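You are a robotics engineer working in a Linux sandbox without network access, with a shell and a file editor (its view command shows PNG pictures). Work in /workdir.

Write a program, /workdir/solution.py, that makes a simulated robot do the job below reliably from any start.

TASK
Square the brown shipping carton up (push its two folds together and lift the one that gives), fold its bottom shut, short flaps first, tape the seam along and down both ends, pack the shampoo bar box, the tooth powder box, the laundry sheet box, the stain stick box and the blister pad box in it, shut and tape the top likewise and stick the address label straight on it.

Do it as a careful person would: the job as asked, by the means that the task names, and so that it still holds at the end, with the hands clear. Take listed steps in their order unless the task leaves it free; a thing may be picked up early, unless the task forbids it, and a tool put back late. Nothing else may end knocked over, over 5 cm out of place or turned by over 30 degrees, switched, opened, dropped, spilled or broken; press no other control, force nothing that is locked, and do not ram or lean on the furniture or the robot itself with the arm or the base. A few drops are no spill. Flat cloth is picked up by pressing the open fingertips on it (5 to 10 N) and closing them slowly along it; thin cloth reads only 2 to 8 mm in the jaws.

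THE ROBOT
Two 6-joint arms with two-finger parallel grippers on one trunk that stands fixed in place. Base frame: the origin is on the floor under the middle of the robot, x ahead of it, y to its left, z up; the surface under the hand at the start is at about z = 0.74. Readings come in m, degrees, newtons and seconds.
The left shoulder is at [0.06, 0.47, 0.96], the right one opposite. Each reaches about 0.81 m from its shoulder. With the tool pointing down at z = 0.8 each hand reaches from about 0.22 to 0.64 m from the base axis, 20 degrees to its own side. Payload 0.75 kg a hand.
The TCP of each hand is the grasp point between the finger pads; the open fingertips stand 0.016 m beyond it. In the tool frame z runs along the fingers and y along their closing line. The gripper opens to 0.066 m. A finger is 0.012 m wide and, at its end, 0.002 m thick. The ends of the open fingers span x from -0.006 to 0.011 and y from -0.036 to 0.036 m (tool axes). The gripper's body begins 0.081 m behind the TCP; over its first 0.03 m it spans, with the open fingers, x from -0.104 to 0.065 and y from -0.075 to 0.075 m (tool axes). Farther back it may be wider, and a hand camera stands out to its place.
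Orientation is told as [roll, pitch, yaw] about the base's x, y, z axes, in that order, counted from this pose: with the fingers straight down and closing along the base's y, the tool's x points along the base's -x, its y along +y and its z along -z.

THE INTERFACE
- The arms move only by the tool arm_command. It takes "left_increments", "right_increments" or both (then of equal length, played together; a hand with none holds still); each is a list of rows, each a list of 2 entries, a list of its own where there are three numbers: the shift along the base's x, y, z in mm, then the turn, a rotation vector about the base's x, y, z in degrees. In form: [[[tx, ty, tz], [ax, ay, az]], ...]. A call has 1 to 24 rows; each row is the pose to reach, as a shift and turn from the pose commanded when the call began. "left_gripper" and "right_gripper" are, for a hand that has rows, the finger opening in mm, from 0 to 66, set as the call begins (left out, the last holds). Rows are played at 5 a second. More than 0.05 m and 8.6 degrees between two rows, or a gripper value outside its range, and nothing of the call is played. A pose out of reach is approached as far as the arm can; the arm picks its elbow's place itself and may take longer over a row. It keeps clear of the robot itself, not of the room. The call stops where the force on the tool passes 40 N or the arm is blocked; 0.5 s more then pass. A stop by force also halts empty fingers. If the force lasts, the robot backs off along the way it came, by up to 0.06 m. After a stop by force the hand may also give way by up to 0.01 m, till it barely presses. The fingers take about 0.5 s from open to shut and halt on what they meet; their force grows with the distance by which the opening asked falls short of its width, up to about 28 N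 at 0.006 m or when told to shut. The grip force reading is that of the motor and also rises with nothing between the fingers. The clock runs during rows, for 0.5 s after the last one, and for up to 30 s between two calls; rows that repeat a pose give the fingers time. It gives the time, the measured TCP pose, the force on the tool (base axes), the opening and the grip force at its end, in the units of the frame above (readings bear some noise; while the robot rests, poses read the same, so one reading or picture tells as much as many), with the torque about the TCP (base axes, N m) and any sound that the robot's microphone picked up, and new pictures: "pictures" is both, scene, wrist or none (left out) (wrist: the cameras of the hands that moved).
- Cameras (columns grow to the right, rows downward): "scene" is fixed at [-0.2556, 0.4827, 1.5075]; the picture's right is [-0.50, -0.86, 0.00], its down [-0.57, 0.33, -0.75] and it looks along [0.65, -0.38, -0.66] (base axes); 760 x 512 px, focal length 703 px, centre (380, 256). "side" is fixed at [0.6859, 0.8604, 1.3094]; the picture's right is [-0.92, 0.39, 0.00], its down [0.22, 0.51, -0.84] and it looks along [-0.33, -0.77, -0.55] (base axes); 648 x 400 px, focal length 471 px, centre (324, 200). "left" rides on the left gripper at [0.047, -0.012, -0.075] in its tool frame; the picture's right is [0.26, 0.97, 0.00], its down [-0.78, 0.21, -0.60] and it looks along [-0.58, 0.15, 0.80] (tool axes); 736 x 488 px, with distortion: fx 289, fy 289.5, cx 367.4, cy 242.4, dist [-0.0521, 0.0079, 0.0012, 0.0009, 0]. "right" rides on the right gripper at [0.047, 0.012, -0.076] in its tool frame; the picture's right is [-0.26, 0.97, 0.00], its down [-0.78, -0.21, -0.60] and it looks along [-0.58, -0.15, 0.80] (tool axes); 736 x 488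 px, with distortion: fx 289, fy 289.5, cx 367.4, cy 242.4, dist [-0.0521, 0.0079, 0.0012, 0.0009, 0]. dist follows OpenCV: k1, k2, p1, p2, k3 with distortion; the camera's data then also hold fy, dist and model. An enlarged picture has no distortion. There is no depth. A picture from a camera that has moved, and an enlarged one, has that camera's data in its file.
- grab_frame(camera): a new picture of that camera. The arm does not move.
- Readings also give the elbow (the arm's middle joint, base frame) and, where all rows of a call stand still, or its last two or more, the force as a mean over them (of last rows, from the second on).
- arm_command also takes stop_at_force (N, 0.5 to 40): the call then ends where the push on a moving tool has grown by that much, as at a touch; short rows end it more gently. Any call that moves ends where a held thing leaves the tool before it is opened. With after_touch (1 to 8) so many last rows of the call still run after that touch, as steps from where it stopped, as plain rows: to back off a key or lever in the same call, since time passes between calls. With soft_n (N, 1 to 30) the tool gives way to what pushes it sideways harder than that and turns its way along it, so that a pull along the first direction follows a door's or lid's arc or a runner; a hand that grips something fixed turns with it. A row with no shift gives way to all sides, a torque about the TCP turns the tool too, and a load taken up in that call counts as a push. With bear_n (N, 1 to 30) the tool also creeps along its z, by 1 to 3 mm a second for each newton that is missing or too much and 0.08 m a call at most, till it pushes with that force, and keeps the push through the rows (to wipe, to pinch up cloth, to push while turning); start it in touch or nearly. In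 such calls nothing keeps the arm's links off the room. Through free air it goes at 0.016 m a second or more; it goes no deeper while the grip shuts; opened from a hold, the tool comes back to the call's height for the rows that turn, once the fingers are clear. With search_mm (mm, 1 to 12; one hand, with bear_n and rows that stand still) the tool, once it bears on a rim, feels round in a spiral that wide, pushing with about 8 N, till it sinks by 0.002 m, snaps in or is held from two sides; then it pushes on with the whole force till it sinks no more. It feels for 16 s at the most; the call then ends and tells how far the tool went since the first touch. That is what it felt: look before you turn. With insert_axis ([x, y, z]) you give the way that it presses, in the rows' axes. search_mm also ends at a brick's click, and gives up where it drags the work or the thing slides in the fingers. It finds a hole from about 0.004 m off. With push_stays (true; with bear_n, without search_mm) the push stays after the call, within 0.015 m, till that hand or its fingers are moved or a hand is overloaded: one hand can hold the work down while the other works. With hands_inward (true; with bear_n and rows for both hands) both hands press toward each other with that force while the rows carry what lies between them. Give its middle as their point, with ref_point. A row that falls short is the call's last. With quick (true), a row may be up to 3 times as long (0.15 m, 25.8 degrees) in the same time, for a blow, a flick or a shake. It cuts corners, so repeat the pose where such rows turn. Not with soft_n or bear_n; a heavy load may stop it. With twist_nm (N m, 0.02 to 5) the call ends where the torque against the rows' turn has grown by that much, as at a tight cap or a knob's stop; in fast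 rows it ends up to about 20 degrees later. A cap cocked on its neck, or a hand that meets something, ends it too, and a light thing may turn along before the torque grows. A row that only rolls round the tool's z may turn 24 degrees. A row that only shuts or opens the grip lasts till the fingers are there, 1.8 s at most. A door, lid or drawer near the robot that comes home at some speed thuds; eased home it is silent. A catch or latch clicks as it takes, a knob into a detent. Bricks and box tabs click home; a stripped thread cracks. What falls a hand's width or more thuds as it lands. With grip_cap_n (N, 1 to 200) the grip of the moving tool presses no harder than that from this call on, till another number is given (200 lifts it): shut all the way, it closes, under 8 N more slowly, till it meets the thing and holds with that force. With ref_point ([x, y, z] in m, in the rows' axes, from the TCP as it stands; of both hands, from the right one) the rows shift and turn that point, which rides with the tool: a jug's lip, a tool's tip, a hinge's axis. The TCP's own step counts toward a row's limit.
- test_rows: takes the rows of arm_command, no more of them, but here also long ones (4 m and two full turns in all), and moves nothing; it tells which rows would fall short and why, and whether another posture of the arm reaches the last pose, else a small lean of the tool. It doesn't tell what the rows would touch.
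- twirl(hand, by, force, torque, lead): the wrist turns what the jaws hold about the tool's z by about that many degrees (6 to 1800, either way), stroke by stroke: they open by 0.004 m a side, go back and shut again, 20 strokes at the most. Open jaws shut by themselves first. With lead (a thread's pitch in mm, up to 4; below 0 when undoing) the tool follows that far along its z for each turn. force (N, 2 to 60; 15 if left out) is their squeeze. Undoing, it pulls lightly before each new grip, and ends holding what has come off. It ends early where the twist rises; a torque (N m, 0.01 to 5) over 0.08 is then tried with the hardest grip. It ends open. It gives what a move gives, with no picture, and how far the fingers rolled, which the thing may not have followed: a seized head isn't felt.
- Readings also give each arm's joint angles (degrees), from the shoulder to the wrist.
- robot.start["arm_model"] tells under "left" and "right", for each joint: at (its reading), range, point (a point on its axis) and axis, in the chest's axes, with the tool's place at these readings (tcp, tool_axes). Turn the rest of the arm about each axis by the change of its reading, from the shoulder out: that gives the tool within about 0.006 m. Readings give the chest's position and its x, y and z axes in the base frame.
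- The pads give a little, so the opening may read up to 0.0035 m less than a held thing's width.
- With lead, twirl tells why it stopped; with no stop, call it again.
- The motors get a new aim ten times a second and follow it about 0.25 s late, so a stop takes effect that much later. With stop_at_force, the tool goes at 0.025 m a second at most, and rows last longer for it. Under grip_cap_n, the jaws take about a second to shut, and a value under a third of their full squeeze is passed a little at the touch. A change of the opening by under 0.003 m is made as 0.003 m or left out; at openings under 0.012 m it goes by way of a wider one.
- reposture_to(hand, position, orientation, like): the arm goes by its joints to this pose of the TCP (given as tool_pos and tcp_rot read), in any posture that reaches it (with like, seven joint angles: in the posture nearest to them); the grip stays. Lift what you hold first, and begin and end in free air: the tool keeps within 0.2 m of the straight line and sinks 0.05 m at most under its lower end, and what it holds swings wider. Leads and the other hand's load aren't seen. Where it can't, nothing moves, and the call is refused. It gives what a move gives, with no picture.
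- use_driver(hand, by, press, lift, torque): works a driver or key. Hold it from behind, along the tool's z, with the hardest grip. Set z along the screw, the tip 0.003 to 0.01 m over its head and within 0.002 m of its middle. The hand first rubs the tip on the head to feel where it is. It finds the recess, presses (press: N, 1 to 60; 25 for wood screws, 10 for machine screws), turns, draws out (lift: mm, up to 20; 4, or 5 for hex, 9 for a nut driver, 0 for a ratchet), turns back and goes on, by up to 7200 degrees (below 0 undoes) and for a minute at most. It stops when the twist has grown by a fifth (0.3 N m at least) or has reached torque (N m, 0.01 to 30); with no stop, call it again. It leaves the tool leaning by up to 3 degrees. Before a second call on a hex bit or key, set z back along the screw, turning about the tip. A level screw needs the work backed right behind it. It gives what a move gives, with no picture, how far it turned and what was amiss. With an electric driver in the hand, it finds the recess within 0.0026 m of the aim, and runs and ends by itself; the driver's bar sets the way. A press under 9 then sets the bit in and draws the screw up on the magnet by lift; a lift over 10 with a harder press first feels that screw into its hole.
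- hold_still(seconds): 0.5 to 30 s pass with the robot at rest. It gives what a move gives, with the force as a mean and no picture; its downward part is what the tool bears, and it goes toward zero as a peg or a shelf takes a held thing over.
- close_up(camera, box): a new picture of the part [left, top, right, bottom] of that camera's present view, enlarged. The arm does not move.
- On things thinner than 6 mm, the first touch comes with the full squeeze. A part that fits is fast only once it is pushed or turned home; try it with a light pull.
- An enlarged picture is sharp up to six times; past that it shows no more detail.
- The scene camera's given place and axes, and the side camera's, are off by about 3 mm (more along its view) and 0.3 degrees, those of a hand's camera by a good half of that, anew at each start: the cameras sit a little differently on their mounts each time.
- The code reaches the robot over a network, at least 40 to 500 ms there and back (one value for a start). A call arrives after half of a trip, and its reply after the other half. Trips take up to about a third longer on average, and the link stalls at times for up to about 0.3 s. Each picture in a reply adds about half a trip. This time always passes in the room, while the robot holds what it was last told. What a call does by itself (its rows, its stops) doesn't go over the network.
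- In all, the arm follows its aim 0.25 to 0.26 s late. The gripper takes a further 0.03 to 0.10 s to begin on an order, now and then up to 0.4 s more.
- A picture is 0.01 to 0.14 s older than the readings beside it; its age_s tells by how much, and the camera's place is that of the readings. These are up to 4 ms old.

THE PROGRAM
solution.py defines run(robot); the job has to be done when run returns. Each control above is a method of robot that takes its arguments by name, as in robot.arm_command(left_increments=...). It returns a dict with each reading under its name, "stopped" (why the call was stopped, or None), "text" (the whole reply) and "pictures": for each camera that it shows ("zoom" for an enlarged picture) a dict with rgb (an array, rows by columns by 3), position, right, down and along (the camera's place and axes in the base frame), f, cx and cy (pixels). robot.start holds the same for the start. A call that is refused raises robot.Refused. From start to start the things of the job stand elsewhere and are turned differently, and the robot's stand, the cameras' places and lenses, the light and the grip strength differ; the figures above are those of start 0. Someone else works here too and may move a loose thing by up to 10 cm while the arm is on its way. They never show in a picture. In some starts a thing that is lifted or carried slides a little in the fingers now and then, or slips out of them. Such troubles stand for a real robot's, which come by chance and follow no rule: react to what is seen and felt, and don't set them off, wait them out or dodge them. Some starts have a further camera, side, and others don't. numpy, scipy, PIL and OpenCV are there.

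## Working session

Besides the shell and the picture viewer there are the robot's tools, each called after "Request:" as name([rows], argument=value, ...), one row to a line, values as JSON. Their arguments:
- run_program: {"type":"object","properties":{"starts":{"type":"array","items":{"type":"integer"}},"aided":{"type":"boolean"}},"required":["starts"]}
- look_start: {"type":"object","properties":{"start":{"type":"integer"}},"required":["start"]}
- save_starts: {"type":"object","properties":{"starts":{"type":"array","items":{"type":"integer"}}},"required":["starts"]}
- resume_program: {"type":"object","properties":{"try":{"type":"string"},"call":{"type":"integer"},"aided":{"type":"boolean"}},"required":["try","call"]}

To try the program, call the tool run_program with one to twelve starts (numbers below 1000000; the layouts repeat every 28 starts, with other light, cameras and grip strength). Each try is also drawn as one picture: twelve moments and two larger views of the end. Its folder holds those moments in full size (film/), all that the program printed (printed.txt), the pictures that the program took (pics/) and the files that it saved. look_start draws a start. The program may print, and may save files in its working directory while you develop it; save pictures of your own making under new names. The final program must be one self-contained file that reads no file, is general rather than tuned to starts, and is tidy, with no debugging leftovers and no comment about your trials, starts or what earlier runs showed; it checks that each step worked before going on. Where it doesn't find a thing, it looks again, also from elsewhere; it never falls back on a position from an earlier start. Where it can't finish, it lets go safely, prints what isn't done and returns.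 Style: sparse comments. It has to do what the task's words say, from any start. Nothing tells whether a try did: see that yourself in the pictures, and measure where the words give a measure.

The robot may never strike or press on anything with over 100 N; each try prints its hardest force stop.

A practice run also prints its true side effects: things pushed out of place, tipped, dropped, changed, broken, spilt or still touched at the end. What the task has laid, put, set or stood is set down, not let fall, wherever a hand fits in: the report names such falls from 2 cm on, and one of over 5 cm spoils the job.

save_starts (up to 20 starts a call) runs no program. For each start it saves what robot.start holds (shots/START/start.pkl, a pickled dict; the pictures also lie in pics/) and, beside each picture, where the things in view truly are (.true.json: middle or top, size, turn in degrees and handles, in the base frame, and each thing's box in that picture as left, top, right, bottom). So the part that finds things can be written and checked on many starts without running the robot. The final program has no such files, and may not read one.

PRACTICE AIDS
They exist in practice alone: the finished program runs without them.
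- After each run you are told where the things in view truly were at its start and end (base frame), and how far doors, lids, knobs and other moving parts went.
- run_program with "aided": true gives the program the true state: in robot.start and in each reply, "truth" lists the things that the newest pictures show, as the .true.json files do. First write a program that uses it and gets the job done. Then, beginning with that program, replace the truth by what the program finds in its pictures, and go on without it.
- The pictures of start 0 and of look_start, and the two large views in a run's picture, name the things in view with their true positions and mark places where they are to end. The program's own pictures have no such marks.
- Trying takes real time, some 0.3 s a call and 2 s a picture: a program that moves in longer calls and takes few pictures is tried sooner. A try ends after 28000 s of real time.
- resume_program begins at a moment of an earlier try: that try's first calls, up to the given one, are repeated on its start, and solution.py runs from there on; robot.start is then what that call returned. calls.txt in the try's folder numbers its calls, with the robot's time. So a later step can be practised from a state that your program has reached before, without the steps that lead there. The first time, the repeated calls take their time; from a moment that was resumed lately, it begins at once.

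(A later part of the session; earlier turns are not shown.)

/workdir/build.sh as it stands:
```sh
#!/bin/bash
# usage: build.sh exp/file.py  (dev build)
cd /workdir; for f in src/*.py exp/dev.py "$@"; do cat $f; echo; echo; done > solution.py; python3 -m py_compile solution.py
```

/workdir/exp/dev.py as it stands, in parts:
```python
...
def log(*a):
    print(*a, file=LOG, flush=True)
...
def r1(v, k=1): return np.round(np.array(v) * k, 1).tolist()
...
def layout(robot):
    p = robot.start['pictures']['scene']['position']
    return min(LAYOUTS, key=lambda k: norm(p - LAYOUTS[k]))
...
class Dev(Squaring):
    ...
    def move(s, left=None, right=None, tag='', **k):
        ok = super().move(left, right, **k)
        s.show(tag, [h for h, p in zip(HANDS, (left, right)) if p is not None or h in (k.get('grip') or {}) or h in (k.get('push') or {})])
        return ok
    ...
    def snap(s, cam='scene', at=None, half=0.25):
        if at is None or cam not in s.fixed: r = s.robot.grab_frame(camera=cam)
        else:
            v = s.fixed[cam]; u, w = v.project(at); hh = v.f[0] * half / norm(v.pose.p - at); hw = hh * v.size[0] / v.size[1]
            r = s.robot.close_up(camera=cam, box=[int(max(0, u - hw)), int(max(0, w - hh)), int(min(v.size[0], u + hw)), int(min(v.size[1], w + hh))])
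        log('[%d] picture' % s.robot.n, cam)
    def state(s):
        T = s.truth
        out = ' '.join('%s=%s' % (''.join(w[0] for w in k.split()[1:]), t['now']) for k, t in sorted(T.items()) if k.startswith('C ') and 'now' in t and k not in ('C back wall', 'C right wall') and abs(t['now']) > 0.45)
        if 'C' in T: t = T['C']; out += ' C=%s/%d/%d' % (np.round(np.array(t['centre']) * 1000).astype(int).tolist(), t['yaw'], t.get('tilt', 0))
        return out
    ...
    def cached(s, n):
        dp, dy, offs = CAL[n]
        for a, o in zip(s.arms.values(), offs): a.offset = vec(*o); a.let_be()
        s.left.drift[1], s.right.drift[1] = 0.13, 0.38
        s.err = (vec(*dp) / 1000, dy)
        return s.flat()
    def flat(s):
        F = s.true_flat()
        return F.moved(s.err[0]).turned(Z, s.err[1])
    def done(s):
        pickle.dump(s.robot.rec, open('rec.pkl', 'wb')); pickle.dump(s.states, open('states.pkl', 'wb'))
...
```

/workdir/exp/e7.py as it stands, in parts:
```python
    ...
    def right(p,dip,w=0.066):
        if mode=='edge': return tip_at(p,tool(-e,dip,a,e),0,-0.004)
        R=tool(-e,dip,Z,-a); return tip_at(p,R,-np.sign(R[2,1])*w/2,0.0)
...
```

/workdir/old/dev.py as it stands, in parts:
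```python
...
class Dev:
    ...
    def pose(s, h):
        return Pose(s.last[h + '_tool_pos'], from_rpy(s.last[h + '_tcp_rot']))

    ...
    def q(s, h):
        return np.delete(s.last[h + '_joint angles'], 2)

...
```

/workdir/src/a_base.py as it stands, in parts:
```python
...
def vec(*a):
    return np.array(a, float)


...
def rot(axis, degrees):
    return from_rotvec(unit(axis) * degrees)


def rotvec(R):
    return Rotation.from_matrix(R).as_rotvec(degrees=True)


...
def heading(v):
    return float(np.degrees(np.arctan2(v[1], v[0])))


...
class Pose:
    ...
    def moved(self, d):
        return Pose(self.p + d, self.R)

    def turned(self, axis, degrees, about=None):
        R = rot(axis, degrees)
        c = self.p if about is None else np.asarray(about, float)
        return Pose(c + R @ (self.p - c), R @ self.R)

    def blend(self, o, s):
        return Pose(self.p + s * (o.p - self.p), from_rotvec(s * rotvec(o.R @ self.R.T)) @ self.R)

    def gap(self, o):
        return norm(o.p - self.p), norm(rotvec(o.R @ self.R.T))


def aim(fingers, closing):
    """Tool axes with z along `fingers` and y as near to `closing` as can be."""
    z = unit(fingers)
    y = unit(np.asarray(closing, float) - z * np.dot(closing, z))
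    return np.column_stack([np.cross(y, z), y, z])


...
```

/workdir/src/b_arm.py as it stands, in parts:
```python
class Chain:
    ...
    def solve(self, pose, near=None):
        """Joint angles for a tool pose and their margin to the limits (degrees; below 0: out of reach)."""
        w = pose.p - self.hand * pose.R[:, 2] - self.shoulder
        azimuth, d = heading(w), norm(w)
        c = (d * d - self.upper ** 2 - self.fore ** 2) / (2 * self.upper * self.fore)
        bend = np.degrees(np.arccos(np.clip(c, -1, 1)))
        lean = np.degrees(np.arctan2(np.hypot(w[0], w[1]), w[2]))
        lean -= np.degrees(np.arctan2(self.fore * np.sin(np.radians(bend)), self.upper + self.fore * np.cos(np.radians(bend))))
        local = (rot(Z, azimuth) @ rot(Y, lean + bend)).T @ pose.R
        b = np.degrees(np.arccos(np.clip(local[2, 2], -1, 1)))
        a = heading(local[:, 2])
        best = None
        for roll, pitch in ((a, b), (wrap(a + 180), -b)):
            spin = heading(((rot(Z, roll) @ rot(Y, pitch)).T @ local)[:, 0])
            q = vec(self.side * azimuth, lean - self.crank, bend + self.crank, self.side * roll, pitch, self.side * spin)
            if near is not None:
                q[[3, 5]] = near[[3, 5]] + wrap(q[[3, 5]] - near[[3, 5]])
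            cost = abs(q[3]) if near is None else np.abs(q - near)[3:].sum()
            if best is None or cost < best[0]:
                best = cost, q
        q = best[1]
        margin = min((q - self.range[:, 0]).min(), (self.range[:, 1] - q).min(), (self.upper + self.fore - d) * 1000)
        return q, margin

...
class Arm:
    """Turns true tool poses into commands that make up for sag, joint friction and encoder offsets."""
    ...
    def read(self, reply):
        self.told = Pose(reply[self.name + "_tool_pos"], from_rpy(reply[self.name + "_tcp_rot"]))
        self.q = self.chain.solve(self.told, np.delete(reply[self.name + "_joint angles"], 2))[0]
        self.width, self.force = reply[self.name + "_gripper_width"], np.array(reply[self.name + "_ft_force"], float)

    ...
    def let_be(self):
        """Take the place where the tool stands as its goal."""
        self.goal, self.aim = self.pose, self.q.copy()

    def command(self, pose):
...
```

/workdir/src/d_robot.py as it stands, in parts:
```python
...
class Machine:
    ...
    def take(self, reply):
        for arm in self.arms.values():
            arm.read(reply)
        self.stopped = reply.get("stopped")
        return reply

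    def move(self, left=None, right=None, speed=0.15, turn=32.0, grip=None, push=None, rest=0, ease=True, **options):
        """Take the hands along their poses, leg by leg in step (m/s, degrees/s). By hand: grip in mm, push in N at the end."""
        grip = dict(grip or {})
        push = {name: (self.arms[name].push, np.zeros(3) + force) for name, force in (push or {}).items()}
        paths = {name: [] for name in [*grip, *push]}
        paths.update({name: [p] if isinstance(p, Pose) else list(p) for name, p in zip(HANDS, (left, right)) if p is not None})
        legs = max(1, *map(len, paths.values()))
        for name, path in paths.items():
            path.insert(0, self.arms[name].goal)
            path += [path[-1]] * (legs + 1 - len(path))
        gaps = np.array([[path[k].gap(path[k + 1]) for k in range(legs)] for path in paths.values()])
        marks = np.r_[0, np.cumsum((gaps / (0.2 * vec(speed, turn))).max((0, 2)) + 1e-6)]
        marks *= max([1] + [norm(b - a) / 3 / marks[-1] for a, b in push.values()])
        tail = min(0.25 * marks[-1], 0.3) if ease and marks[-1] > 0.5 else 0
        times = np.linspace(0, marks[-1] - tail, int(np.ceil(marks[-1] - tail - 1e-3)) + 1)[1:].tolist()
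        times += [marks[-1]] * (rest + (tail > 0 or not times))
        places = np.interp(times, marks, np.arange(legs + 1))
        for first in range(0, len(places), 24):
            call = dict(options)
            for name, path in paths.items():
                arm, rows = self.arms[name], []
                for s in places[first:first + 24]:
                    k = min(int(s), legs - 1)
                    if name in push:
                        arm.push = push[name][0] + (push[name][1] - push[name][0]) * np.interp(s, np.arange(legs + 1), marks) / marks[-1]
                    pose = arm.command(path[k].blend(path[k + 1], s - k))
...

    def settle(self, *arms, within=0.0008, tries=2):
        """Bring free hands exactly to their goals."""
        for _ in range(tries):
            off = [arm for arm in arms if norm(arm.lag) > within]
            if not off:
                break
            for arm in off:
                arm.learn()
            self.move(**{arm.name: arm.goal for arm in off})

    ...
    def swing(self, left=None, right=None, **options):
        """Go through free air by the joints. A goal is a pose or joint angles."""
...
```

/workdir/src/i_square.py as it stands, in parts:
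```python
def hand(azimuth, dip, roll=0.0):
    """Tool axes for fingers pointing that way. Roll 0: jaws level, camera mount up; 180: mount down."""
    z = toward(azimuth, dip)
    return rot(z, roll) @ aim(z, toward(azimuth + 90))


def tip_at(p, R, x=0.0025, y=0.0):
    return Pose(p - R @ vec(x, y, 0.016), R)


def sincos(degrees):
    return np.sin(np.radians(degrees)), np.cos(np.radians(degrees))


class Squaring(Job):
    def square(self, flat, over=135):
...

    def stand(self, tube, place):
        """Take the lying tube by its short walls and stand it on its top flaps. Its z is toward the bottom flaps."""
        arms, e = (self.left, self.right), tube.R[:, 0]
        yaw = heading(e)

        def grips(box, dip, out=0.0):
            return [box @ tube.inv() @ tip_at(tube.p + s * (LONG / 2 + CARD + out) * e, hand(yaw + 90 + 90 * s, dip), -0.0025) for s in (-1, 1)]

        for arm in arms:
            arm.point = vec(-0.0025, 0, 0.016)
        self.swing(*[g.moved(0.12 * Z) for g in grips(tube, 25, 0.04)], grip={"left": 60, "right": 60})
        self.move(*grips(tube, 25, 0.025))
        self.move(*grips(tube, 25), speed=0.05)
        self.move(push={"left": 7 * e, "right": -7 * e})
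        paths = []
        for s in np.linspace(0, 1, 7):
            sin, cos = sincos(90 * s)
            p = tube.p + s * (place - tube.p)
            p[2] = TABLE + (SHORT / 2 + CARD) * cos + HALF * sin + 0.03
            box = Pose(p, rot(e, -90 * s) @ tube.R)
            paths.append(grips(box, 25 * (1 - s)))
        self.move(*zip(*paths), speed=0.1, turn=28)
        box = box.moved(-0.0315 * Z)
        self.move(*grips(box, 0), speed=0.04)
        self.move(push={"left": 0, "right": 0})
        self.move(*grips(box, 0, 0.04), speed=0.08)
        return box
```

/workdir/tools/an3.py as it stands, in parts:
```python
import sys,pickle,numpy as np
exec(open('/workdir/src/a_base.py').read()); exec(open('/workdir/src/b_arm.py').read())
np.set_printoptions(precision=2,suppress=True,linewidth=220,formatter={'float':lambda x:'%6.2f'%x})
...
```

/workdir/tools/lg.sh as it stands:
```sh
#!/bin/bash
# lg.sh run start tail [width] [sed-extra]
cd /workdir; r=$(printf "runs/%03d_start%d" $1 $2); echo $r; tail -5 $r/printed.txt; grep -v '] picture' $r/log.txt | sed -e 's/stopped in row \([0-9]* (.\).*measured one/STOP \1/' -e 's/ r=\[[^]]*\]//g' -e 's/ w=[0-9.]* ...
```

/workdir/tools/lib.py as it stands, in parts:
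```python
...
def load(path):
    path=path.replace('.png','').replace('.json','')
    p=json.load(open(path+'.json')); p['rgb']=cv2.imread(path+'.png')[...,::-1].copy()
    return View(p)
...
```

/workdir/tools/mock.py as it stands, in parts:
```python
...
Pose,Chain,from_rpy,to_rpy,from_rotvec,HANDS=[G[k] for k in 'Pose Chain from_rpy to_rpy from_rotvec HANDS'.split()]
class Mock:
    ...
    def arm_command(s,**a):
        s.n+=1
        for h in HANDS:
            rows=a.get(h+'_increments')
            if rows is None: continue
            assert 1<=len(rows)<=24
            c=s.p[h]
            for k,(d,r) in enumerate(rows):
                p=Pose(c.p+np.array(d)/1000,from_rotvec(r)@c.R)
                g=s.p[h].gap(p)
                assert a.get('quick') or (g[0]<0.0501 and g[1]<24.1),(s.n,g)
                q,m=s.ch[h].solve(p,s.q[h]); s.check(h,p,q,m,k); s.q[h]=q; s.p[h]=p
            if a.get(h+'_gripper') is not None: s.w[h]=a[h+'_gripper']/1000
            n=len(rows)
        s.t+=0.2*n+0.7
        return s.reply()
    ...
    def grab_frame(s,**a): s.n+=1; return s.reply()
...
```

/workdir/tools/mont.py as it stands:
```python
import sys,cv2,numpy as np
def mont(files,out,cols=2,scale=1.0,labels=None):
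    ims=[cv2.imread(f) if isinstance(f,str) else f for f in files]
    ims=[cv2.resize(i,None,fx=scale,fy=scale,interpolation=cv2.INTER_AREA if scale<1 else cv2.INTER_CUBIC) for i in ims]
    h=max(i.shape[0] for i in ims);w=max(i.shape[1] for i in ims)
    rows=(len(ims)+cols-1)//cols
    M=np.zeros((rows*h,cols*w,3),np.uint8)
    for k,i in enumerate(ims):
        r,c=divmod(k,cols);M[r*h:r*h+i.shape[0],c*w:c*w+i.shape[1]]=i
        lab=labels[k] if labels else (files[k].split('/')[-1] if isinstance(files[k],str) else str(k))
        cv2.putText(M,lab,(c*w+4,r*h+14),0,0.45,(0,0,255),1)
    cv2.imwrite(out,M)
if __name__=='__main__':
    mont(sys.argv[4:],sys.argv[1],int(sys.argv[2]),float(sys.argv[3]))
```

View /workdir/view/m.png

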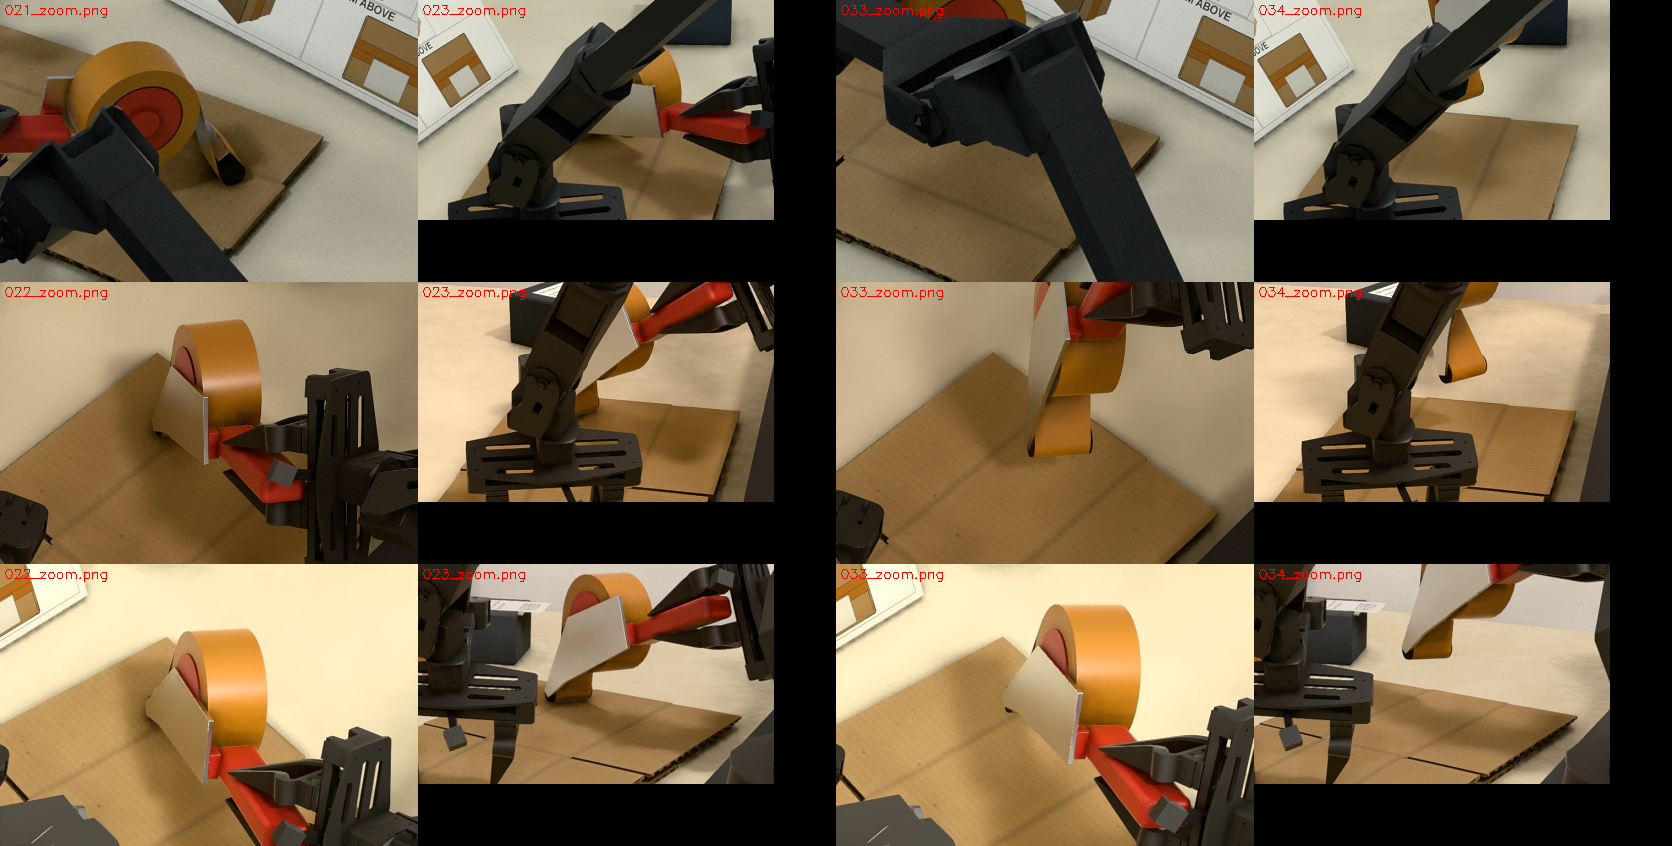

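```bash
cd /workdir; for s in 23 2 26; do grep -E 'press|roll|raise|lift' runs/021_start$s/log.txt | sed -e 's/ rt=[0-9]*//; s/ q=.*//' | cut -c1-160; done; python - <<'E'
import pickle
for s in (23,2,26):
    rec=pickle.load(open(f'/workdir/runs/021_start{s}/rec.pkl','rb'))
    names=set()
    for n,k,r in rec:
        for t in r.get('truth') or []: names.add(t['name'])
    print([n for n in names if 'carton' not in n])
    for i,(n,k,r) in enumerate(rec):
        if n=='arm_command':
            for t in r.get('truth') or []:
                if 'gun' in t['name'] and i>10: print(i+1,{a:b for a,b in t.items() if a not in('name','size','box')})
    print(set(a for n,k,r in rec for a in r))
E
```

```text
[8] lift t=13.1  | r [362 -299 964] d=[-0.4 0.9 -2.3] r=[-0.0 -0.0 0.1] F=[2 1 -10] w=21.6
[13] press t=26.8  | r [410 13 850] d=[0.1 4.5 9.9] r=[-1.2 -1.3 1.0] F=[-1 -2 5] w=21.6
[16] roll t=28.9  | r [375 41 849] d=[3.3 0.3 8.8] r=[-1.1 -1.1 0.2] F=[-3 -11 4] w=21.6
[19] roll t=32.3  | r [393 24 932] d=[2.3 -0.5 7.8] r=[-0.6 -0.9 0.5] F=[4 11 -3] w=21.8
[22] raise t=34.2  | r [384 31 959] d=[0.9 0.2 -1.6] r=[1.4 0.0 -1.3] F=[2 3 -9] w=21.6
[26] raise t=36.6  | r [376 37 1009] d=[-0.0 -0.8 -1.0] r=[1.1 0.0 -1.1] F=[3 7 -8] w=21.6
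[8] lift t=13.8  | r [336 -294 964] d=[-0.7 0.9 -1.7] r=[-0.3 0.2 0.6] F=[1 0 -10] w=21.7
[13] press t=27.1  | r [314 -68 916] d=[0.0 3.1 9.7] r=[-2.2 -1.3 2.5] F=[0 1 7] w=21.9
[16] roll t=29.3  | r [279 -39 914] d=[3.4 -0.0 7.7] r=[-2.1 -1.1 1.6] F=[0 -8 3] w=22.1
[19] roll t=32.7  | r [325 -78 976] d=[3.2 -0.1 13.2] r=[0.2 -1.7 1.8] F=[2 5 3] w=22.5
[22] raise t=34.8  | r [314 -72 998] d=[-0.8 -0.4 -1.4] r=[0.5 0.3 -0.6] F=[1 1 -9] w=21.7
[26] raise t=37.3  | r [307 -65 1048] d=[-0.4 0.2 -1.0] r=[0.6 0.2 -0.6] F=[1 2 -9] w=21.7
[8] lift t=15.6  | r [313 -260 966] d=[-2.0 0.4 -0.5] r=[-0.3 0.3 0.2] F=[1 2 -10] w=21.7
[13] press t=30.4  | r [334 -9 881] d=[-1.1 2.3 8.7] r=[-2.5 -1.2 1.5] F=[-2 -4 5] w=22.0
[16] roll t=33.5  | r [299 22 881] d=[2.9 1.4 8.5] r=[-2.1 -1.0 0.8] F=[0 -9 4] w=22.0
[19] roll t=35.8  | r [287 32 873] d=[36.2 -26.8 27.3] r=[3.0 4.8 0.5] F=[0 -10 4] w=22.0
[22] raise t=38.6  | r [276 38 902] d=[32.8 -27.9 20.3] r=[6.1 6.2 -0.5] F=[1 3 -11] w=21.7
[26] raise t=42.4  | r [268 44 953] d=[33.1 -27.8 20.7] r=[6.3 6.2 -0.5] F=[1 7 -9] w=21.7
['tooth powder box', 'stain stick box', 'red tape gun', 'blister pad box', 'shampoo bar box', 'address label', 'label feeder', 'laundry sheet box']
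13 {'centre': [0.468, -0.037, 0.848], 'yaw': -39.0, 'tilt': 89, 'foot_top_z': [0.75, 0.946], 'handles': [[0.394, 0.022, 0.854]]}
16 {'centre': [0.432, -0.01, 0.848], 'yaw': -39.0, 'tilt': 90, 'foot_top_z': [0.751, 0.944], 'handles': [[0.359, 0.05, 0.853]]}
19 {'centre': [0.445, -0.021, 0.895], 'yaw': -39.0, 'tilt': 90, 'foot_top_z': [0.748, 1.042], 'handles': [[0.381, 0.031, 0.943]]}
22 {'centre': [0.433, -0.013, 0.917], 'yaw': -40.0, 'tilt': 91, 'foot_top_z': [0.764, 1.07], 'handles': [[0.373, 0.038, 0.97]]}
26 {'centre': [0.425, -0.008, 0.968], 'yaw': -40.0, 'tilt': 91, 'foot_top_z': [0.815, 1.12], 'handles': [[0.364, 0.043, 1.021]]}
{'right_tcp_rot', 'right_grip_force', 'right_ft_force', "left joints allow a turn about the tool's z of", 'truth', 'right_joint angles', 'left_grip_force', 'right_tool_pos', 'right_elbow', 'left_ft_torque', 'left_joint angles', "right joints allow a turn about the tool's z of", 'chest axes', '4.29 times; it has an f, cx and cy of its own', 't', 'chest position', 'left_ft_force', 'left_tool_pos', 'right_gripper_width', 'taken', 'left_mean force', 'right_mean force', '4.08 times; it has an f, cx and cy of its own', 'left_elbow', 'stopped', 'right_ft_torque', 'left_gripper_width', 'left_tcp_rot'}
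['tooth powder box', 'stain stick box', 'red tape gun', 'blister pad box', 'shampoo bar box', 'address label', 'label feeder', 'laundry sheet box']
13 {'centre': [0.37, -0.114, 0.886], 'yaw': -37.0, 'tilt': 90, 'foot_top_z': [0.748, 1.025], 'handles': [[0.301, -0.062, 0.925]]}
16 {'centre': [0.335, -0.086, 0.885], 'yaw': -37.0, 'tilt': 90, 'foot_top_z': [0.749, 1.022], 'handles': [[0.266, -0.033, 0.922]]}
19 {'centre': [0.363, -0.111, 0.914], 'yaw': -37.0, 'tilt': 90, 'foot_top_z': [0.749, 1.08], 'handles': [[0.317, -0.076, 0.99]]}
22 {'centre': [0.344, -0.103, 0.931], 'yaw': -41.0, 'tilt': 90, 'foot_top_z': [0.765, 1.097], 'handles': [[0.307, -0.071, 1.012]]}
26 {'centre': [0.337, -0.096, 0.981], 'yaw': -41.0, 'tilt': 90, 'foot_top_z': [0.816, 1.147], 'handles': [[0.3, -0.064, 1.063]]}
{'right_tcp_rot', 'right_grip_force', 'right_ft_force', "left joints allow a turn about the tool's z of", 'truth', 'right_joint angles', 'left_grip_force', '3.81 times; it has an f, cx and cy of its own', 'right_tool_pos', 'right_elbow', 'left_ft_torque', 'left_joint angles', "right joints allow a turn about the tool's z of", 'chest axes', 't', 'chest position', 'left_ft_force', 'left_tool_pos', 'right_gripper_width', 'taken', 'left_mean force', 'right_mean force', 'left_elbow', 'stopped', 'right_ft_torque', 'left_gripper_width', 'left_tcp_rot', '4.16 times; it has an f, cx and cy of its own'}
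['laundry sheet box', 'tooth powder box', 'red tape gun', 'blister pad box', 'stain stick box', 'address label', 'shampoo bar box']
13 {'centre': [0.399, -0.055, 0.867], 'yaw': -35.0, 'tilt': 90, 'foot_top_z': [0.749, 0.985], 'handles': [[0.323, -0.002, 0.888]]}
16 {'centre': [0.364, -0.025, 0.867], 'yaw': -35.0, 'tilt': 91, 'foot_top_z': [0.749, 0.985], 'handles': [[0.288, 0.029, 0.888]]}
19 {'centre': [0.352, -0.015, 0.863], 'yaw': -35.0, 'tilt': 91, 'foot_top_z': [0.75, 0.976], 'handles': [[0.275, 0.039, 0.879]]}
22 {'centre': [0.339, -0.01, 0.884], 'yaw': -36.0, 'tilt': 93, 'foot_top_z': [0.758, 1.009], 'handles': [[0.265, 0.044, 0.91]]}
26 {'centre': [0.332, -0.004, 0.934], 'yaw': -36.0, 'tilt': 93, 'foot_top_z': [0.808, 1.06], 'handles': [[0.258, 0.05, 0.961]]}
{'right_tcp_rot', 'right_grip_force', 'right_ft_force', "left joints allow a turn about the tool's z of", 'truth', 'right_joint angles', 'left_grip_force', '3.24 times; it has an f, cx and cy of its own', 'right_tool_pos', 'right_elbow', 'left_ft_torque', 'left_joint angles', "right joints allow a turn about the tool's z of", '3.50 times; it has an f, cx and cy of its own', 'chest axes', 't', 'chest position', 'left_ft_force', 'left_tool_pos', 'right_gripper_width', 'taken', 'left_mean force', 'right_mean force', 'left_elbow', 'stopped', 'right hand out of reach, approached as far as the arm can', 'right_ft_torque', 'left_gripper_width', 'left_tcp_rot'}
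```

```bash
cd /workdir; ls runs/021_start9/film runs/021_start5/film | tr '\n' ' '; for s in 22 5 12; do tools/lg.sh 21 $s 9 215 | tail -9 | head -6; done;  python tools/mont.py view/m.png 3 0.66 $(ls runs/021_start5/film/* | tail -8 | head -6)
```

```text
runs/021_start5/film: 00_0s.png 01_5s.png 02_11s.png 03_21s.png 04_28s.png 05_34s.png 06_40s.png 07_40s.png 08_45s.png 09_57s.png 10_61s.png 11_63s.png  runs/021_start9/film: 00_0s.png 01_5s.png 02_11s.png 03_23s.png 04_29s.png 05_35s.png 06_41s.png 07_42s.png 08_48s.png 09_61s.png 10_64s.png 11_66s.png [30] t=52.0 | l [407 52 827] d=[0.6 0.3 1.2] F=[-5 4 4] | r [427 -274 827] d=[0.9 1.3 1.1] F=[-5 0 4] # lw=61.7 C=[414 -66 742]/-87/0
[31] t=53.6 | l [410 28 826] d=[2.5 1.0 0.9] F=[-6 6 4] | r [427 -251 825] d=[2.0 -0.6 -0.1] F=[-6 -3 3] # lw=58.5 C=[416 -67 742]/-86/0
[32] t=55.1 | l [397 16 828] d=[-10.7 -11.2 2.4] F=[-2 3 0] | r [420 -238 826] d=[-4.2 12.4 0.2] F=[-2 -2 2] # lw=52.0 C=[403 -82 761]/-87/9
[33] t=60.0 | l [385 153 908] d=[-4.2 -6.2 1.5] F=[3 2 5] | r [404 -115 909] d=[-2.3 4.1 2.3] F=[2 -6 3] # lw=73.1 C=[382 17 776]/-86/16
[34] t=61.7 | l [388 156 880] d=[-1.2 -2.9 5.0] F=[-6 8 9] | r [407 -119 876] d=[1.2 0.0 1.2] F=[-6 -13 5] # lw=80.9 C=[384 17 760]/-86/9
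[35] t=63.2 | l [390 159 875] d=[0.5 -0.3 -0.2] F=[2 0 2] | r [406 -118 875] d=[0.4 1.1 0.2] F=[1 1 1] # lw=81.6 C=[384 21 755]/-86/7
[30] t=49.1 | l [358 54 830] d=[0.8 0.4 -0.5] F=[-4 4 4] | r [343 -274 830] d=[1.5 0.2 -0.3] F=[-4 -1 4] # lw=74.3 C=[351 -86 742]/-93/0
[31] t=50.6 | l [356 29 831] d=[0.1 0.4 0.6] F=[-4 5 4] | r [343 -249 829] d=[1.0 0.1 -0.8] F=[-4 -1 4] # lw=74.3 C=[351 -86 742]/-93/0
[32] t=52.0 | l [348 20 831] d=[-8.7 -8.3 1.1] F=[-2 5 0] | r [341 -244 829] d=[-1.5 5.6 -0.9] F=[-3 -3 2] # lw=63.8 C=[351 -85 753]/-93/5
[33] t=56.8 | l [400 153 908] d=[-4.7 -6.0 1.7] F=[2 3 5] | r [391 -117 908] d=[0.0 1.7 1.4] F=[-5 -8 4] # lw=79.7 C=[365 20 763]/-92/10
[34] t=58.4 | l [403 157 878] d=[-1.3 -2.5 3.4] F=[-5 7 7] | r [389 -118 875] d=[-1.1 1.5 0.3] F=[-6 -9 5] # lw=87.8 C=[364 21 747]/-92/2
[35] t=59.9 | l [404 159 875] d=[-0.8 -0.6 0.3] F=[1 0 2] | r [389 -118 875] d=[-2.0 1.7 -0.3] F=[3 1 1] # lw=88.2 C=[364 27 742]/-92/0
[43] t=63.0 | l [462 100 831] d=[-1.4 -1.1 1.4] F=[-7 4 4] | r [451 -227 829] d=[0.9 -0.5 -0.2] F=[-4 -2 3] # fbf=0.7 lw=72.4 C=[456 -34 742]/-92/0
[44] t=64.4 | l [462 76 829] d=[-0.3 -0.9 -0.1] F=[-7 5 3] | r [452 -201 830] d=[0.8 0.0 0.4] F=[-6 -1 4] # fbf=0.7 lw=71.7 C=[456 -34 742]/-92/0
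[45] t=65.8 | l [450 63 829] d=[-12.1 -13.8 -0.1] F=[-4 3 0] | r [444 -189 829] d=[-7.4 12.6 -0.1] F=[-6 -3 2] # fbf=0.7 lw=56.0 C=[454 -39 766]/-93/11
[46] t=70.4 | l [395 150 909] d=[-7.6 -9.5 2.3] F=[2 0 4] | r [385 -112 907] d=[-6.8 7.1 -0.1] F=[3 -2 2] # fbf=0.7 lw=82.4 C=[394 26 746]/-94/2
[47] t=72.3 | l [398 152 877] d=[-5.1 -7.4 2.0] F=[-5 5 6] | r [385 -112 876] d=[-6.8 7.7 0.7] F=[-5 -5 5] # fbf=0.7 lw=83.4 C=[393 27 742]/-95/0
[48] t=73.7 | l [404 159 875] d=[0.7 -0.2 0.4] F=[-1 -1 3] | r [392 -118 875] d=[-0.1 1.4 0.2] F=[1 1 3] # fbf=0.7 lw=80.5 C=[393 27 742]/-94/0
```

View /workdir/view/m.png

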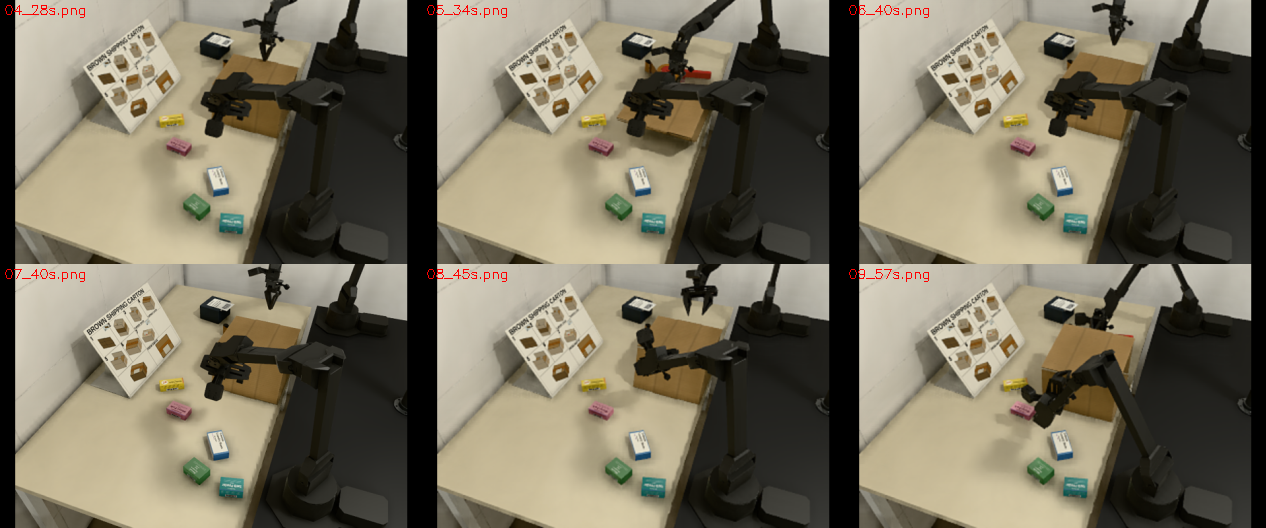

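```bash
cd /workdir; cat > src/f_carton.py <<'E'
TABLE = 0.74
LONG, SHORT, CARD = 0.24, 0.17, 0.0035
HALF_LONG, HALF_SHORT, FLAP = 0.051, 0.047, 0.086
HALF = 0.1366
FRONT, RIGHT, BACK, LEFT = range(4)


def sincos(degrees):
    return np.sin(np.radians(degrees)), np.cos(np.radians(degrees))


class Carton:
    """The opened carton. Its x runs along the long walls, its z toward the flaps being worked on."""

    def __init__(self, pose, corner=90.0):
        self.pose, self.corner = pose, corner

    def hinge(self, k, end=1):
        """A flap's crease: x along it, y out of the carton, z along the unfolded flap."""
        sin, cos = sincos(self.corner)
        side = 1 if k in (RIGHT, BACK) else -1
        if k in (FRONT, BACK):
            p, out = side * SHORT / 2 * vec(cos, sin, 0) + end * HALF_LONG * Z, side * Y
        else:
            p, out = side * LONG / 2 * X + end * HALF_SHORT * Z, side * vec(sin, -cos, 0)
        return self.pose @ Pose(p, aim(end * Z, out))

    def flap(self, k, angle, end=1):
        return self.hinge(k, end) @ Pose(vec(0, 0, 0), rot(X, angle))
E
python - <<'E'
p='/workdir/src/i_square.py'; s=open(p).read()
s=s.replace('''def sincos(degrees):
    return np.sin(np.radians(degrees)), np.cos(np.radians(degrees))


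''','')
s=s[:s.index('    def stand(')]+'''    def stand(self, tube, place):
        """Pinch the lying tube by its upper flap, hang it up and set it on its top flaps."""
        arm = self.right
        arm.point = vec(0, 0, 0)
        grasp = Pose(vec(0, CARD / 2, FLAP - 0.016), rot(Y, 25) @ aim(-Z, Y))
        if (tube.hinge(BACK) @ grasp).R[:, 0] @ tube.pose.R[:, 0] < 0:
            grasp = grasp @ Pose(vec(0, 0, 0), rot(Z, 180))
        held = lambda carton, bend: carton.flap(BACK, -bend) @ grasp
        start = held(tube, 18).moved(-0.016 * Z)
        back = -0.05 * tube.pose.R[:, 2] * -1
        self.swing(right=start.moved(back + 0.05 * Z), grip={"right": 55}, turn=45)
        self.move(right=[start.moved(back), start], speed=0.1)
        self.move(right=held(tube, 18), grip={"right": 0}, speed=0.03, rest=3)
        e = tube.pose.R[:, 0]
        end = held(place, 24)
        spin = -(heading(tube.pose.R[:, 2]) - heading(-place.pose.R[:, 1])) % -360
        top = vec(*(end.p[:2] + place.pose.p[:2]) / 2, 1.085)
        hung = Pose(top, rot(e, -75) @ held(tube, 18).R)
        path = [held(tube, 18).blend(hung, s).moved(0.05 * np.sin(np.pi * s) * Z) for s in np.linspace(0, 1, 6)[1:]]
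        self.move(right=path, speed=0.12)
        last = Pose(vec(*end.p[:2], 1.06), rot(Z, -spin) @ end.R)
        self.move(right=[hung.blend(last, s).turned(Z, spin * s) for s in np.linspace(0, 1, 9)[1:]], speed=0.12)
        self.move(right=[end.moved(0.01 * Z), held(place, 0).moved(-0.001 * Z)], speed=0.05)
        self.move(grip={"right": 40}, rest=2)
        self.move(right=arm.goal.moved(0.06 * Z))
'''
open(p,'w').write(s)
E
cat >> exp/dev.py <<'E'
    def seen(s):
        s.fresh = {}
        for cam in s.fixed:
            r = s.robot.grab_frame(camera=cam)
            for t in r.get('truth') or []:
                if 'carton' in t['name']: s.fresh[t['name'].replace('brown shipping carton', 'C').strip()] = t
    def t_carton(s, guess, bottom=True):
        """Fit the carton's true pose to the parts in view."""
        if s.mock: return guess
        s.seen(); T = s.fresh; names = ['front', 'right', 'back', 'left']
        th = next((t['now'] if 'back' not in k else 180 - t['now'] for k, t in T.items() if k.endswith('wall')), s.theta)
        def make(x): return Carton(Pose(guess.pose.p + x[:3], from_rotvec(x[3:]) @ guess.pose.R), th)
        def res(x):
            c, out = make(x), []
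            for k, n in enumerate(names):
                t = T.get('C' if k == 0 else 'C %s wall' % n)
                if t: out += list(c.hinge(k) @ vec(0, CARD / 2, -(HALF_SHORT if k % 2 else HALF_LONG)) - t['centre'])
                for end, w in ((1, 'bottom'), (-1, 'top')):
                    t = T.get('C %s %s flap' % (n, w))
                    if t: out += list(c.flap(k, t['now'], end) @ vec(0, CARD / 2, FLAP / 2) - t['centre'])
            return np.r_[out, x[3:] * 1e-6]
        f = least_squares(res, np.zeros(6), x_scale=[.001] * 3 + [1] * 3); c = make(f.x)
        log('carton', r1(c.pose.p, 1000), 'yaw', r1(heading(c.pose.R[:, 0])), 'z', np.round(c.pose.R[:, 2], 2), 'th', th, 'parts', len(T), 'res', r1(np.abs(f.fun).max(), 1000), s.state())
        c.pose = c.pose.moved(s.err[0])
        return c
E
cat > exp/e11.py <<'E'
def friction(d,F):
    e=F.R[:,0]; yaw=heading(e); L=d.left
    for name,R,x,w in(('closed90',hand(yaw,90,180),0.0025,0),('open90',hand(yaw,90,180),0.0025,60),('open62',hand(yaw,62,180),-0.0025,60),('open45',hand(yaw,45,0),0.0075,60)):
        F=d.flat(); L.point=vec(x,0,0.016); P=lambda u,h: tip_at(F@vec(u,0,0.007+h),R,x)
        d.swing(P(-0.03,0.06),grip={'left':w}); d.move(P(-0.03,0.012))
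        d.move(P(-0.07,0.012),speed=0.03,tag=name+' free-'); d.move(P(-0.03,0.012),speed=0.03,tag='free+')
        d.move(P(-0.03,-0.006),speed=0.03,tag='press')
        d.move(P(-0.08,-0.006),speed=0.03,tag='drag-'); d.move(P(-0.02,-0.006),speed=0.03,tag='drag+')
        d.move(P(-0.02,0.05))
def pushers(d,c,ks,phi,r,out=0.0,dip=56,up=0):
    poses=[]
    for k,az in zip(ks,(-90,90)):
        f=c.flap(k,phi); n=c.hinge(k).R[:,1]
        poses.append(tip_at(f@vec(0,CARD+out+0.003*sincos(phi)[1],r)+up*Z,hand(az,dip,180),0.0025))
    return poses
def sides(c,ks): return sorted(ks,key=lambda k:-c.hinge(k).p[1])
def fold_test(d,c):
    for a in d.arms.values(): a.point=vec(0.0025,0,0.016)
    ks=sides(c,(LEFT,RIGHT))
    d.swing(*pushers(d,c,ks,0,0.055,0.05,up=0.06),turn=45,grip={'left':0,'right':0})
    d.move(*pushers(d,c,ks,0,0.055,0.02))
    def at(phi):
        return Carton(c.pose@Pose(vec(0,0,0),rot(Z,-(90-c.corner)*0.4*min(1,phi/90))),np.interp(phi,[0,90],[c.corner,90]))
    last=0
    for top in(45,90,115,135):
        d.move(*zip(*[pushers(d,at(p),ks,p,0.055,dip=np.interp(p,[0,90,135],[56,62,70])) for p in np.linspace(last,top,5)]),speed=0.06,tag='short %d'%top)
        last=top
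    d.snap('scene',c.pose.p,0.25)
    d.move(*zip(*[pushers(d,at(90),ks,p,0.055,dip=np.interp(p,[0,90,135],[56,62,70])) for p in np.linspace(135,50,5)]),speed=0.06,tag='back')
    d.move(*[a.goal.moved(0.08*Z) for a in d.arms.values()])
    c=d.t_carton(c); d.snap('scene',c.pose.p,0.25); d.snap('side',c.pose.p,0.25)
    ks=sides(c,(FRONT,BACK))
    d.move(*pushers(d,c,ks,0,0.065,0.035,up=0.05)); d.move(*pushers(d,c,ks,0,0.065,0.035))
    for a,b in((0,45),(45,90),(90,10)):
        d.move(*zip(*[pushers(d,c,ks,p,0.065) for p in np.linspace(a,b,5)]),speed=0.06,tag='long %d'%b)
        if b==90: d.keep['c']=[c.pose,c.corner]; d.t_carton(c); d.snap('scene',c.pose.p,0.25); d.snap('side',c.pose.p,0.25)
def run(robot):
    d=Dev(robot); n=layout(robot); log(time.strftime('%H:%M:%S'),n)
    try:
        F=d.cached(n)
        if n==12: return friction(d,F)
        d.square(F,137)
        tube=d.t_carton(Carton(Pose(F@vec(0.155,0,0.085),np.column_stack([F.R[:,0],Z,-F.R[:,1]])),73))
        place=Carton(Pose([0.40,-0.05,TABLE+HALF],rot(Z,{9:125,5:110,22:135}[n])),tube.corner)
        d.stand(tube,place)
        d.move(right=d.right.goal.moved(-0.1*Y))
        c=d.t_carton(place); d.snap('scene',c.pose.p,0.25)
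        if c.pose.R[2,2]>0.95: fold_test(d,c)
    finally: d.done()
E
./build.sh exp/e11.py; python tools/mock.py 9 5 22 12 2>&1 | tail -30
```

```text
call 33 row 8 right ['jump [ 54.  14. 106.  51.   8. -36.]->[ 58.  13. 108. 103.   0. -93.]']
call 36 row 4 right ['limit -7 q=[  65.   -1.  105.  141.  -40. -182.]']
call 37 row 0 right ['limit -35 q=[  47.   11.   73.  201.  -75. -210.]']
call 40 row 0 right ['limit -1 q=[  64.   32.   53.  162. -106.  -62.]']
call 41 row 0 right ['limit -4 q=[  63.   26.   55.  162. -109.  -64.]']
call 54 row 4 left ['limit -0 q=[ 38.  53.  11.  23.  92. 133.]']
call 55 row 0 left ['limit -0 q=[ 38.  55.  11.  23.  90. 132.]']
call 56 row 0 left ['limit -0 q=[ 39.  56.  11.  23.  87. 132.]']
start 9 calls 60 t 100
call 41 row 1 right ['limit -4 q=[ 67.  52.  13. -28. 130. 121.]']
call 55 row 3 left ['limit -0 q=[ 41.  53.  11.  23.  92. 134.]']
call 56 row 0 left ['limit -0 q=[ 39.  56.  11.  24.  89. 132.]']
call 57 row 0 left ['limit -0 q=[ 41.  56.  11.  23.  86. 132.]']
call 61 row 6 left ['limit -0 q=[ 45.  58.  11.  21.  85. 136.]']
start 5 calls 61 t 98
call 36 row 3 right ['limit -7 q=[  64.  -10.  124.  121.  -25. -182.]', 'jump [  66.   -8.  130.   94.  -27. -156.]->[  64.  -10.  124.  121.  -25. -182.]']
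call 37 row 0 right ['limit -52 q=[  46.   12.   72.  199.  -78. -227.]']
call 43 row 13 right ['jump [ 38.  17.  73. 105.   1.   1.]->[35. 18. 71. 80. 11. 29.]']
call 54 row 4 left ['limit 1 q=[ 36.  50.  17.  30.  92. 131.]']
start 22 calls 60 t 100
start 12 calls 33 t 71
```

```bash
cd /workdir; python - <<'E'
p='/workdir/src/b_arm.py'; s=open(p).read()
s=s.replace("cost = abs(q[3]) if near is None","cost = -pitch if near is None")
open(p,'w').write(s)
p='/workdir/tools/mock.py'; s=open(p).read()
s=s.replace("(g[0]<0.0501 and g[1]<24.1)","(g[0]<0.0501 and g[1]<8.6)")
open(p,'w').write(s)
p='/workdir/src/i_square.py'; s=open(p).read()
s=s[:s.index('    def stand(')]+'''    def stand(self, tube, place):
        """Pinch the lying tube by its upper flap, hang it up and set it on its top flaps."""
        arm = self.right
        arm.point = vec(0, 0, 0)
        grasp = Pose(vec(0, CARD / 2, FLAP - 0.016), rot(Y, SKEW) @ aim(-Z, ROLL * Y))
        held = lambda carton, bend: carton.flap(BACK, -bend) @ grasp
        start = held(tube, 18).moved(-0.016 * Z)
        back = 0.05 * tube.pose.R[:, 2]
        self.swing(right=start.moved(back + 0.05 * Z), grip={"right": 55}, turn=40)
        self.move(right=[start.moved(back), start], speed=0.1)
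        self.move(right=held(tube, 18), grip={"right": 0}, speed=0.03, rest=3)
        end = held(place, 24)
        self.move(right=arm.goal.moved(0.09 * Z + 0.4 * back * -1), speed=0.1)
        hung = Pose(vec(*(end.p[:2] + place.pose.p[:2]) / 2, 1.085), rot(tube.pose.R[:, 0], -70) @ arm.goal.R)
        self.swing(right=hung, speed=0.15)
        self.swing(right=Pose(vec(*end.p[:2], 1.06), end.R), speed=0.15)
        self.move(right=[end.moved(0.01 * Z), held(place, 0).moved(-0.001 * Z)], speed=0.05)
        self.move(grip={"right": 40}, rest=2)
        self.move(right=arm.goal.moved(0.06 * Z))
'''
open(p,'w').write(s)
p='/workdir/exp/e11.py'; s=open(p).read()
s=s.replace("zip(ks,(-90,90))","zip(ks,(-62,66))").replace("turn=45","turn=40")
s="SKEW,ROLL=25,1\n"+s
open(p,'w').write(s)
E
cat > tools/d_stand.py <<'E'
exec(open('/workdir/tools/lib.py').read())
st=start(0); ch=Arm('right',st).chain
for yc in (-0.17,0.03):
  tube=Carton(Pose([0.44,yc,TABLE+0.085],np.column_stack([-Y,Z,-X])),73)
  for SKEW in(25,0,-25):
    for ROLL in(1,-1):
        grasp=Pose(vec(0,CARD/2,FLAP-0.016),rot(Y,SKEW)@aim(-Z,ROLL*Y))
        held=lambda c,b:c.flap(BACK,-b)@grasp
        P=held(tube,18); out=[heading(P.R[:,2])]
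        qs=[ch.solve(P),ch.solve(Pose([0.37,-0.08,1.085],rot(-Y,-70)@P.R))]
        for yaw in(125,):
            place=Carton(Pose([0.40,-0.05,TABLE+HALF],rot(Z,yaw)),73); qs+=[ch.solve(held(place,24)),ch.solve(held(place,0))]
        print(yc,SKEW,ROLL,round(out[0]),*[(np.round(q).astype(int).tolist(),round(m)) for q,m in qs])
E
./build.sh exp/e11.py; python tools/d_stand.py
```

```text
-0.17 25 1 26 ([65, 4, 150, -133, 54, -102], 28) ([45, 14, 70, 16, 77, 134], 41) ([73, 15, 91, -35, 75, -38], 51) ([66, 31, 60, -22, 101, -61], 25)
-0.17 25 -1 26 ([65, 4, 150, -133, 54, 78], 28) ([45, 14, 70, 16, 77, -46], 49) ([73, 15, 91, -35, 75, 142], 33) ([66, 31, 60, -22, 101, 119], 25)
-0.17 0 1 0 ([75, 12, 135, -92, 67, -125], 43) ([52, 33, 37, -2, 109, 142], 15) ([63, 4, 102, -14, 54, -56], 66) ([57, 23, 71, 0, 87, -68], 39)
-0.17 0 -1 0 ([75, 12, 135, -92, 67, 55], 43) ([52, 33, 37, -2, 109, -38], 15) ([63, 4, 102, -14, 54, 124], 51) ([57, 23, 71, 0, 87, 112], 39)
-0.17 -25 1 -26 ([76, 23, 116, -70, 85, -138], 37) ([57, 50, 11, -22, 137, 134], -35) ([50, 1, 109, 27, 44, -96], 69) ([47, 18, 81, 25, 77, -83], 49)
-0.17 -25 -1 -26 ([76, 23, 116, -70, 85, 42], 41) ([57, 50, 11, -22, 137, -46], -35) ([50, 1, 109, 27, 44, 84], 69) ([47, 18, 81, 25, 77, 97], 49)
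0.03 25 1 26 ([77, 27, 108, -108, 51, -126], 43) ([45, 14, 70, 16, 77, 134], 41) ([73, 15, 91, -35, 75, -38], 51) ([66, 31, 60, -22, 101, -61], 25)
0.03 25 -1 26 ([77, 27, 108, -108, 51, 54], 43) ([45, 14, 70, 16, 77, -46], 49) ([73, 15, 91, -35, 75, 142], 33) ([66, 31, 60, -22, 101, 119], 25)
0.03 0 1 0 ([81, 38, 86, -79, 73, -149], 26) ([52, 33, 37, -2, 109, 142], 15) ([63, 4, 102, -14, 54, -56], 66) ([57, 23, 71, 0, 87, -68], 39)
0.03 0 -1 0 ([81, 38, 86, -79, 73, 31], 32) ([52, 33, 37, -2, 109, -38], 15) ([63, 4, 102, -14, 54, 124], 51) ([57, 23, 71, 0, 87, 112], 39)
0.03 -25 1 -26 ([81, 56, 52, -69, 100, -165], 10) ([57, 50, 11, -22, 137, 134], -35) ([50, 1, 109, 27, 44, -96], 69) ([47, 18, 81, 25, 77, -83], 49)
0.03 -25 -1 -26 ([81, 56, 52, -69, 100, 15], 14) ([57, 50, 11, -22, 137, -46], -35) ([50, 1, 109, 27, 44, 84], 69) ([47, 18, 81, 25, 77, 97], 49)
```

```bash
cd /workdir; sed -i 's/^SKEW,ROLL=25,1/SKEW,ROLL=25,-1/' exp/e11.py; ./build.sh exp/e11.py; python tools/mock.py 9 5 22 12 2>&1 | tail -30
```

```text
Traceback (most recent call last):
  File "/workdir/tools/mock.py", line 61, in <module>
    m=Mock(int(n)); m.said=set(); G['run'](m); print('start',n,'calls',m.n,'t %.0f'%m.t)
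                                  ~~~~~~~~^^^
  File "solution.py", line 775, in run
    if c.pose.R[2,2]>0.95: fold_test(d,c)
                           ~~~~~~~~~^^^^^
  File "solution.py", line 747, in fold_test
    d.swing(*pushers(d,c,ks,0,0.055,0.05,up=0.06),turn=40,grip={'left':0,'right':0})
    ~~~~~~~^^^^^^^^^^^^^^^^^^^^^^^^^^^^^^^^^^^^^^^^^^^^^^^^^^^^^^^^^^^^^^^^^^^^^^^^^
  File "solution.py", line 356, in swing
    return self.move(**paths, **{"speed": 0.2, **options})
           ~~~~~~~~~^^^^^^^^^^^^^^^^^^^^^^^^^^^^^^^^^^^^^^
  File "solution.py", line 642, in move
    ok = super().move(left, right, **k)
  File "solution.py", line 313, in move
    self.take(self.robot.arm_command(**call))
              ~~~~~~~~~~~~~~~~~~~~~~^^^^^^^^
  File "solution.py", line 622, in f
    r = getattr(s.r, name)(**k); s.n += 1; s.note(r)
  File "/workdir/tools/mock.py", line 47, in arm_command
    assert a.get('quick') or (g[0]<0.0501 and g[1]<8.6),(s.n,g)
           ^^^^^^^^^^^^^^^^^^^^^^^^^^^^^^^^^^^^^^^^^^^^
AssertionError: (44, (0.015503770116907074, 8.618988393164727))
```

```bash
cd /workdir; python - <<'E'
p='/workdir/src/d_robot.py'; s=open(p).read()
old=s[s.index("        for first in range(0, len(places), 24):"):s.index("    def settle(")]
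new='''        arms = [self.arms[name] for name in paths]
        rows = [[arm.sent for arm in arms]]
        for s in places:
            k = min(int(s), legs - 1)
            for name, (old, new) in push.items():
                self.arms[name].push = old + (new - old) * np.interp(s, np.arange(legs + 1), marks) / marks[-1]
            last, row = rows[-1], [arm.command(paths[arm.name][k].blend(paths[arm.name][k + 1], s - k)) for arm in arms]
            parts = int(max((a.gap(b) / vec(0.048, 8.4)).max() for a, b in zip(last, row))) + 1
            rows += [[a.blend(b, (n + 1) / parts) for a, b in zip(last, row)] for n in range(parts)]
        for first in range(1, len(rows), 24):
            call = dict(options)
            for arm, poses in zip(arms, zip(*rows[first:first + 24])):
                call[arm.name + "_increments"] = [[(1000 * (p.p - arm.sent.p)).tolist(), rotvec(p.R @ arm.sent.R.T).tolist()] for p in poses]
                arm.sent = poses[-1]
                if arm.name in grip:
                    call[arm.name + "_gripper"] = float(grip.pop(arm.name))
            self.take(self.robot.arm_command(**call))
            if self.stopped:
                for arm in arms:
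                    arm.push = vec(0, 0, 0)
                    arm.let_be()
                    arm.sent = arm.told
                return False
        return True

'''
s=s.replace(old,new).replace("turn=32.0","turn=37.0")
open(p,'w').write(s)
E
sed -i 's/,turn=40//; s/, turn=40//' exp/e11.py src/i_square.py; ./build.sh exp/e11.py; python tools/mock.py 9 5 22 12 2>&1 | tail -30
```

```text
start 9 calls 61 t 99
call 41 row 1 right ['limit -4 q=[ 67.  52.  13. -28. 130. 121.]']
call 55 row 4 left ['limit -0 q=[ 45.  53.  11.   8.  83. 162.]']
call 56 row 0 left ['limit -0 q=[ 44.  55.  11.   8.  80. 161.]']
start 5 calls 61 t 99
start 22 calls 61 t 99
start 12 calls 33 t 70
```

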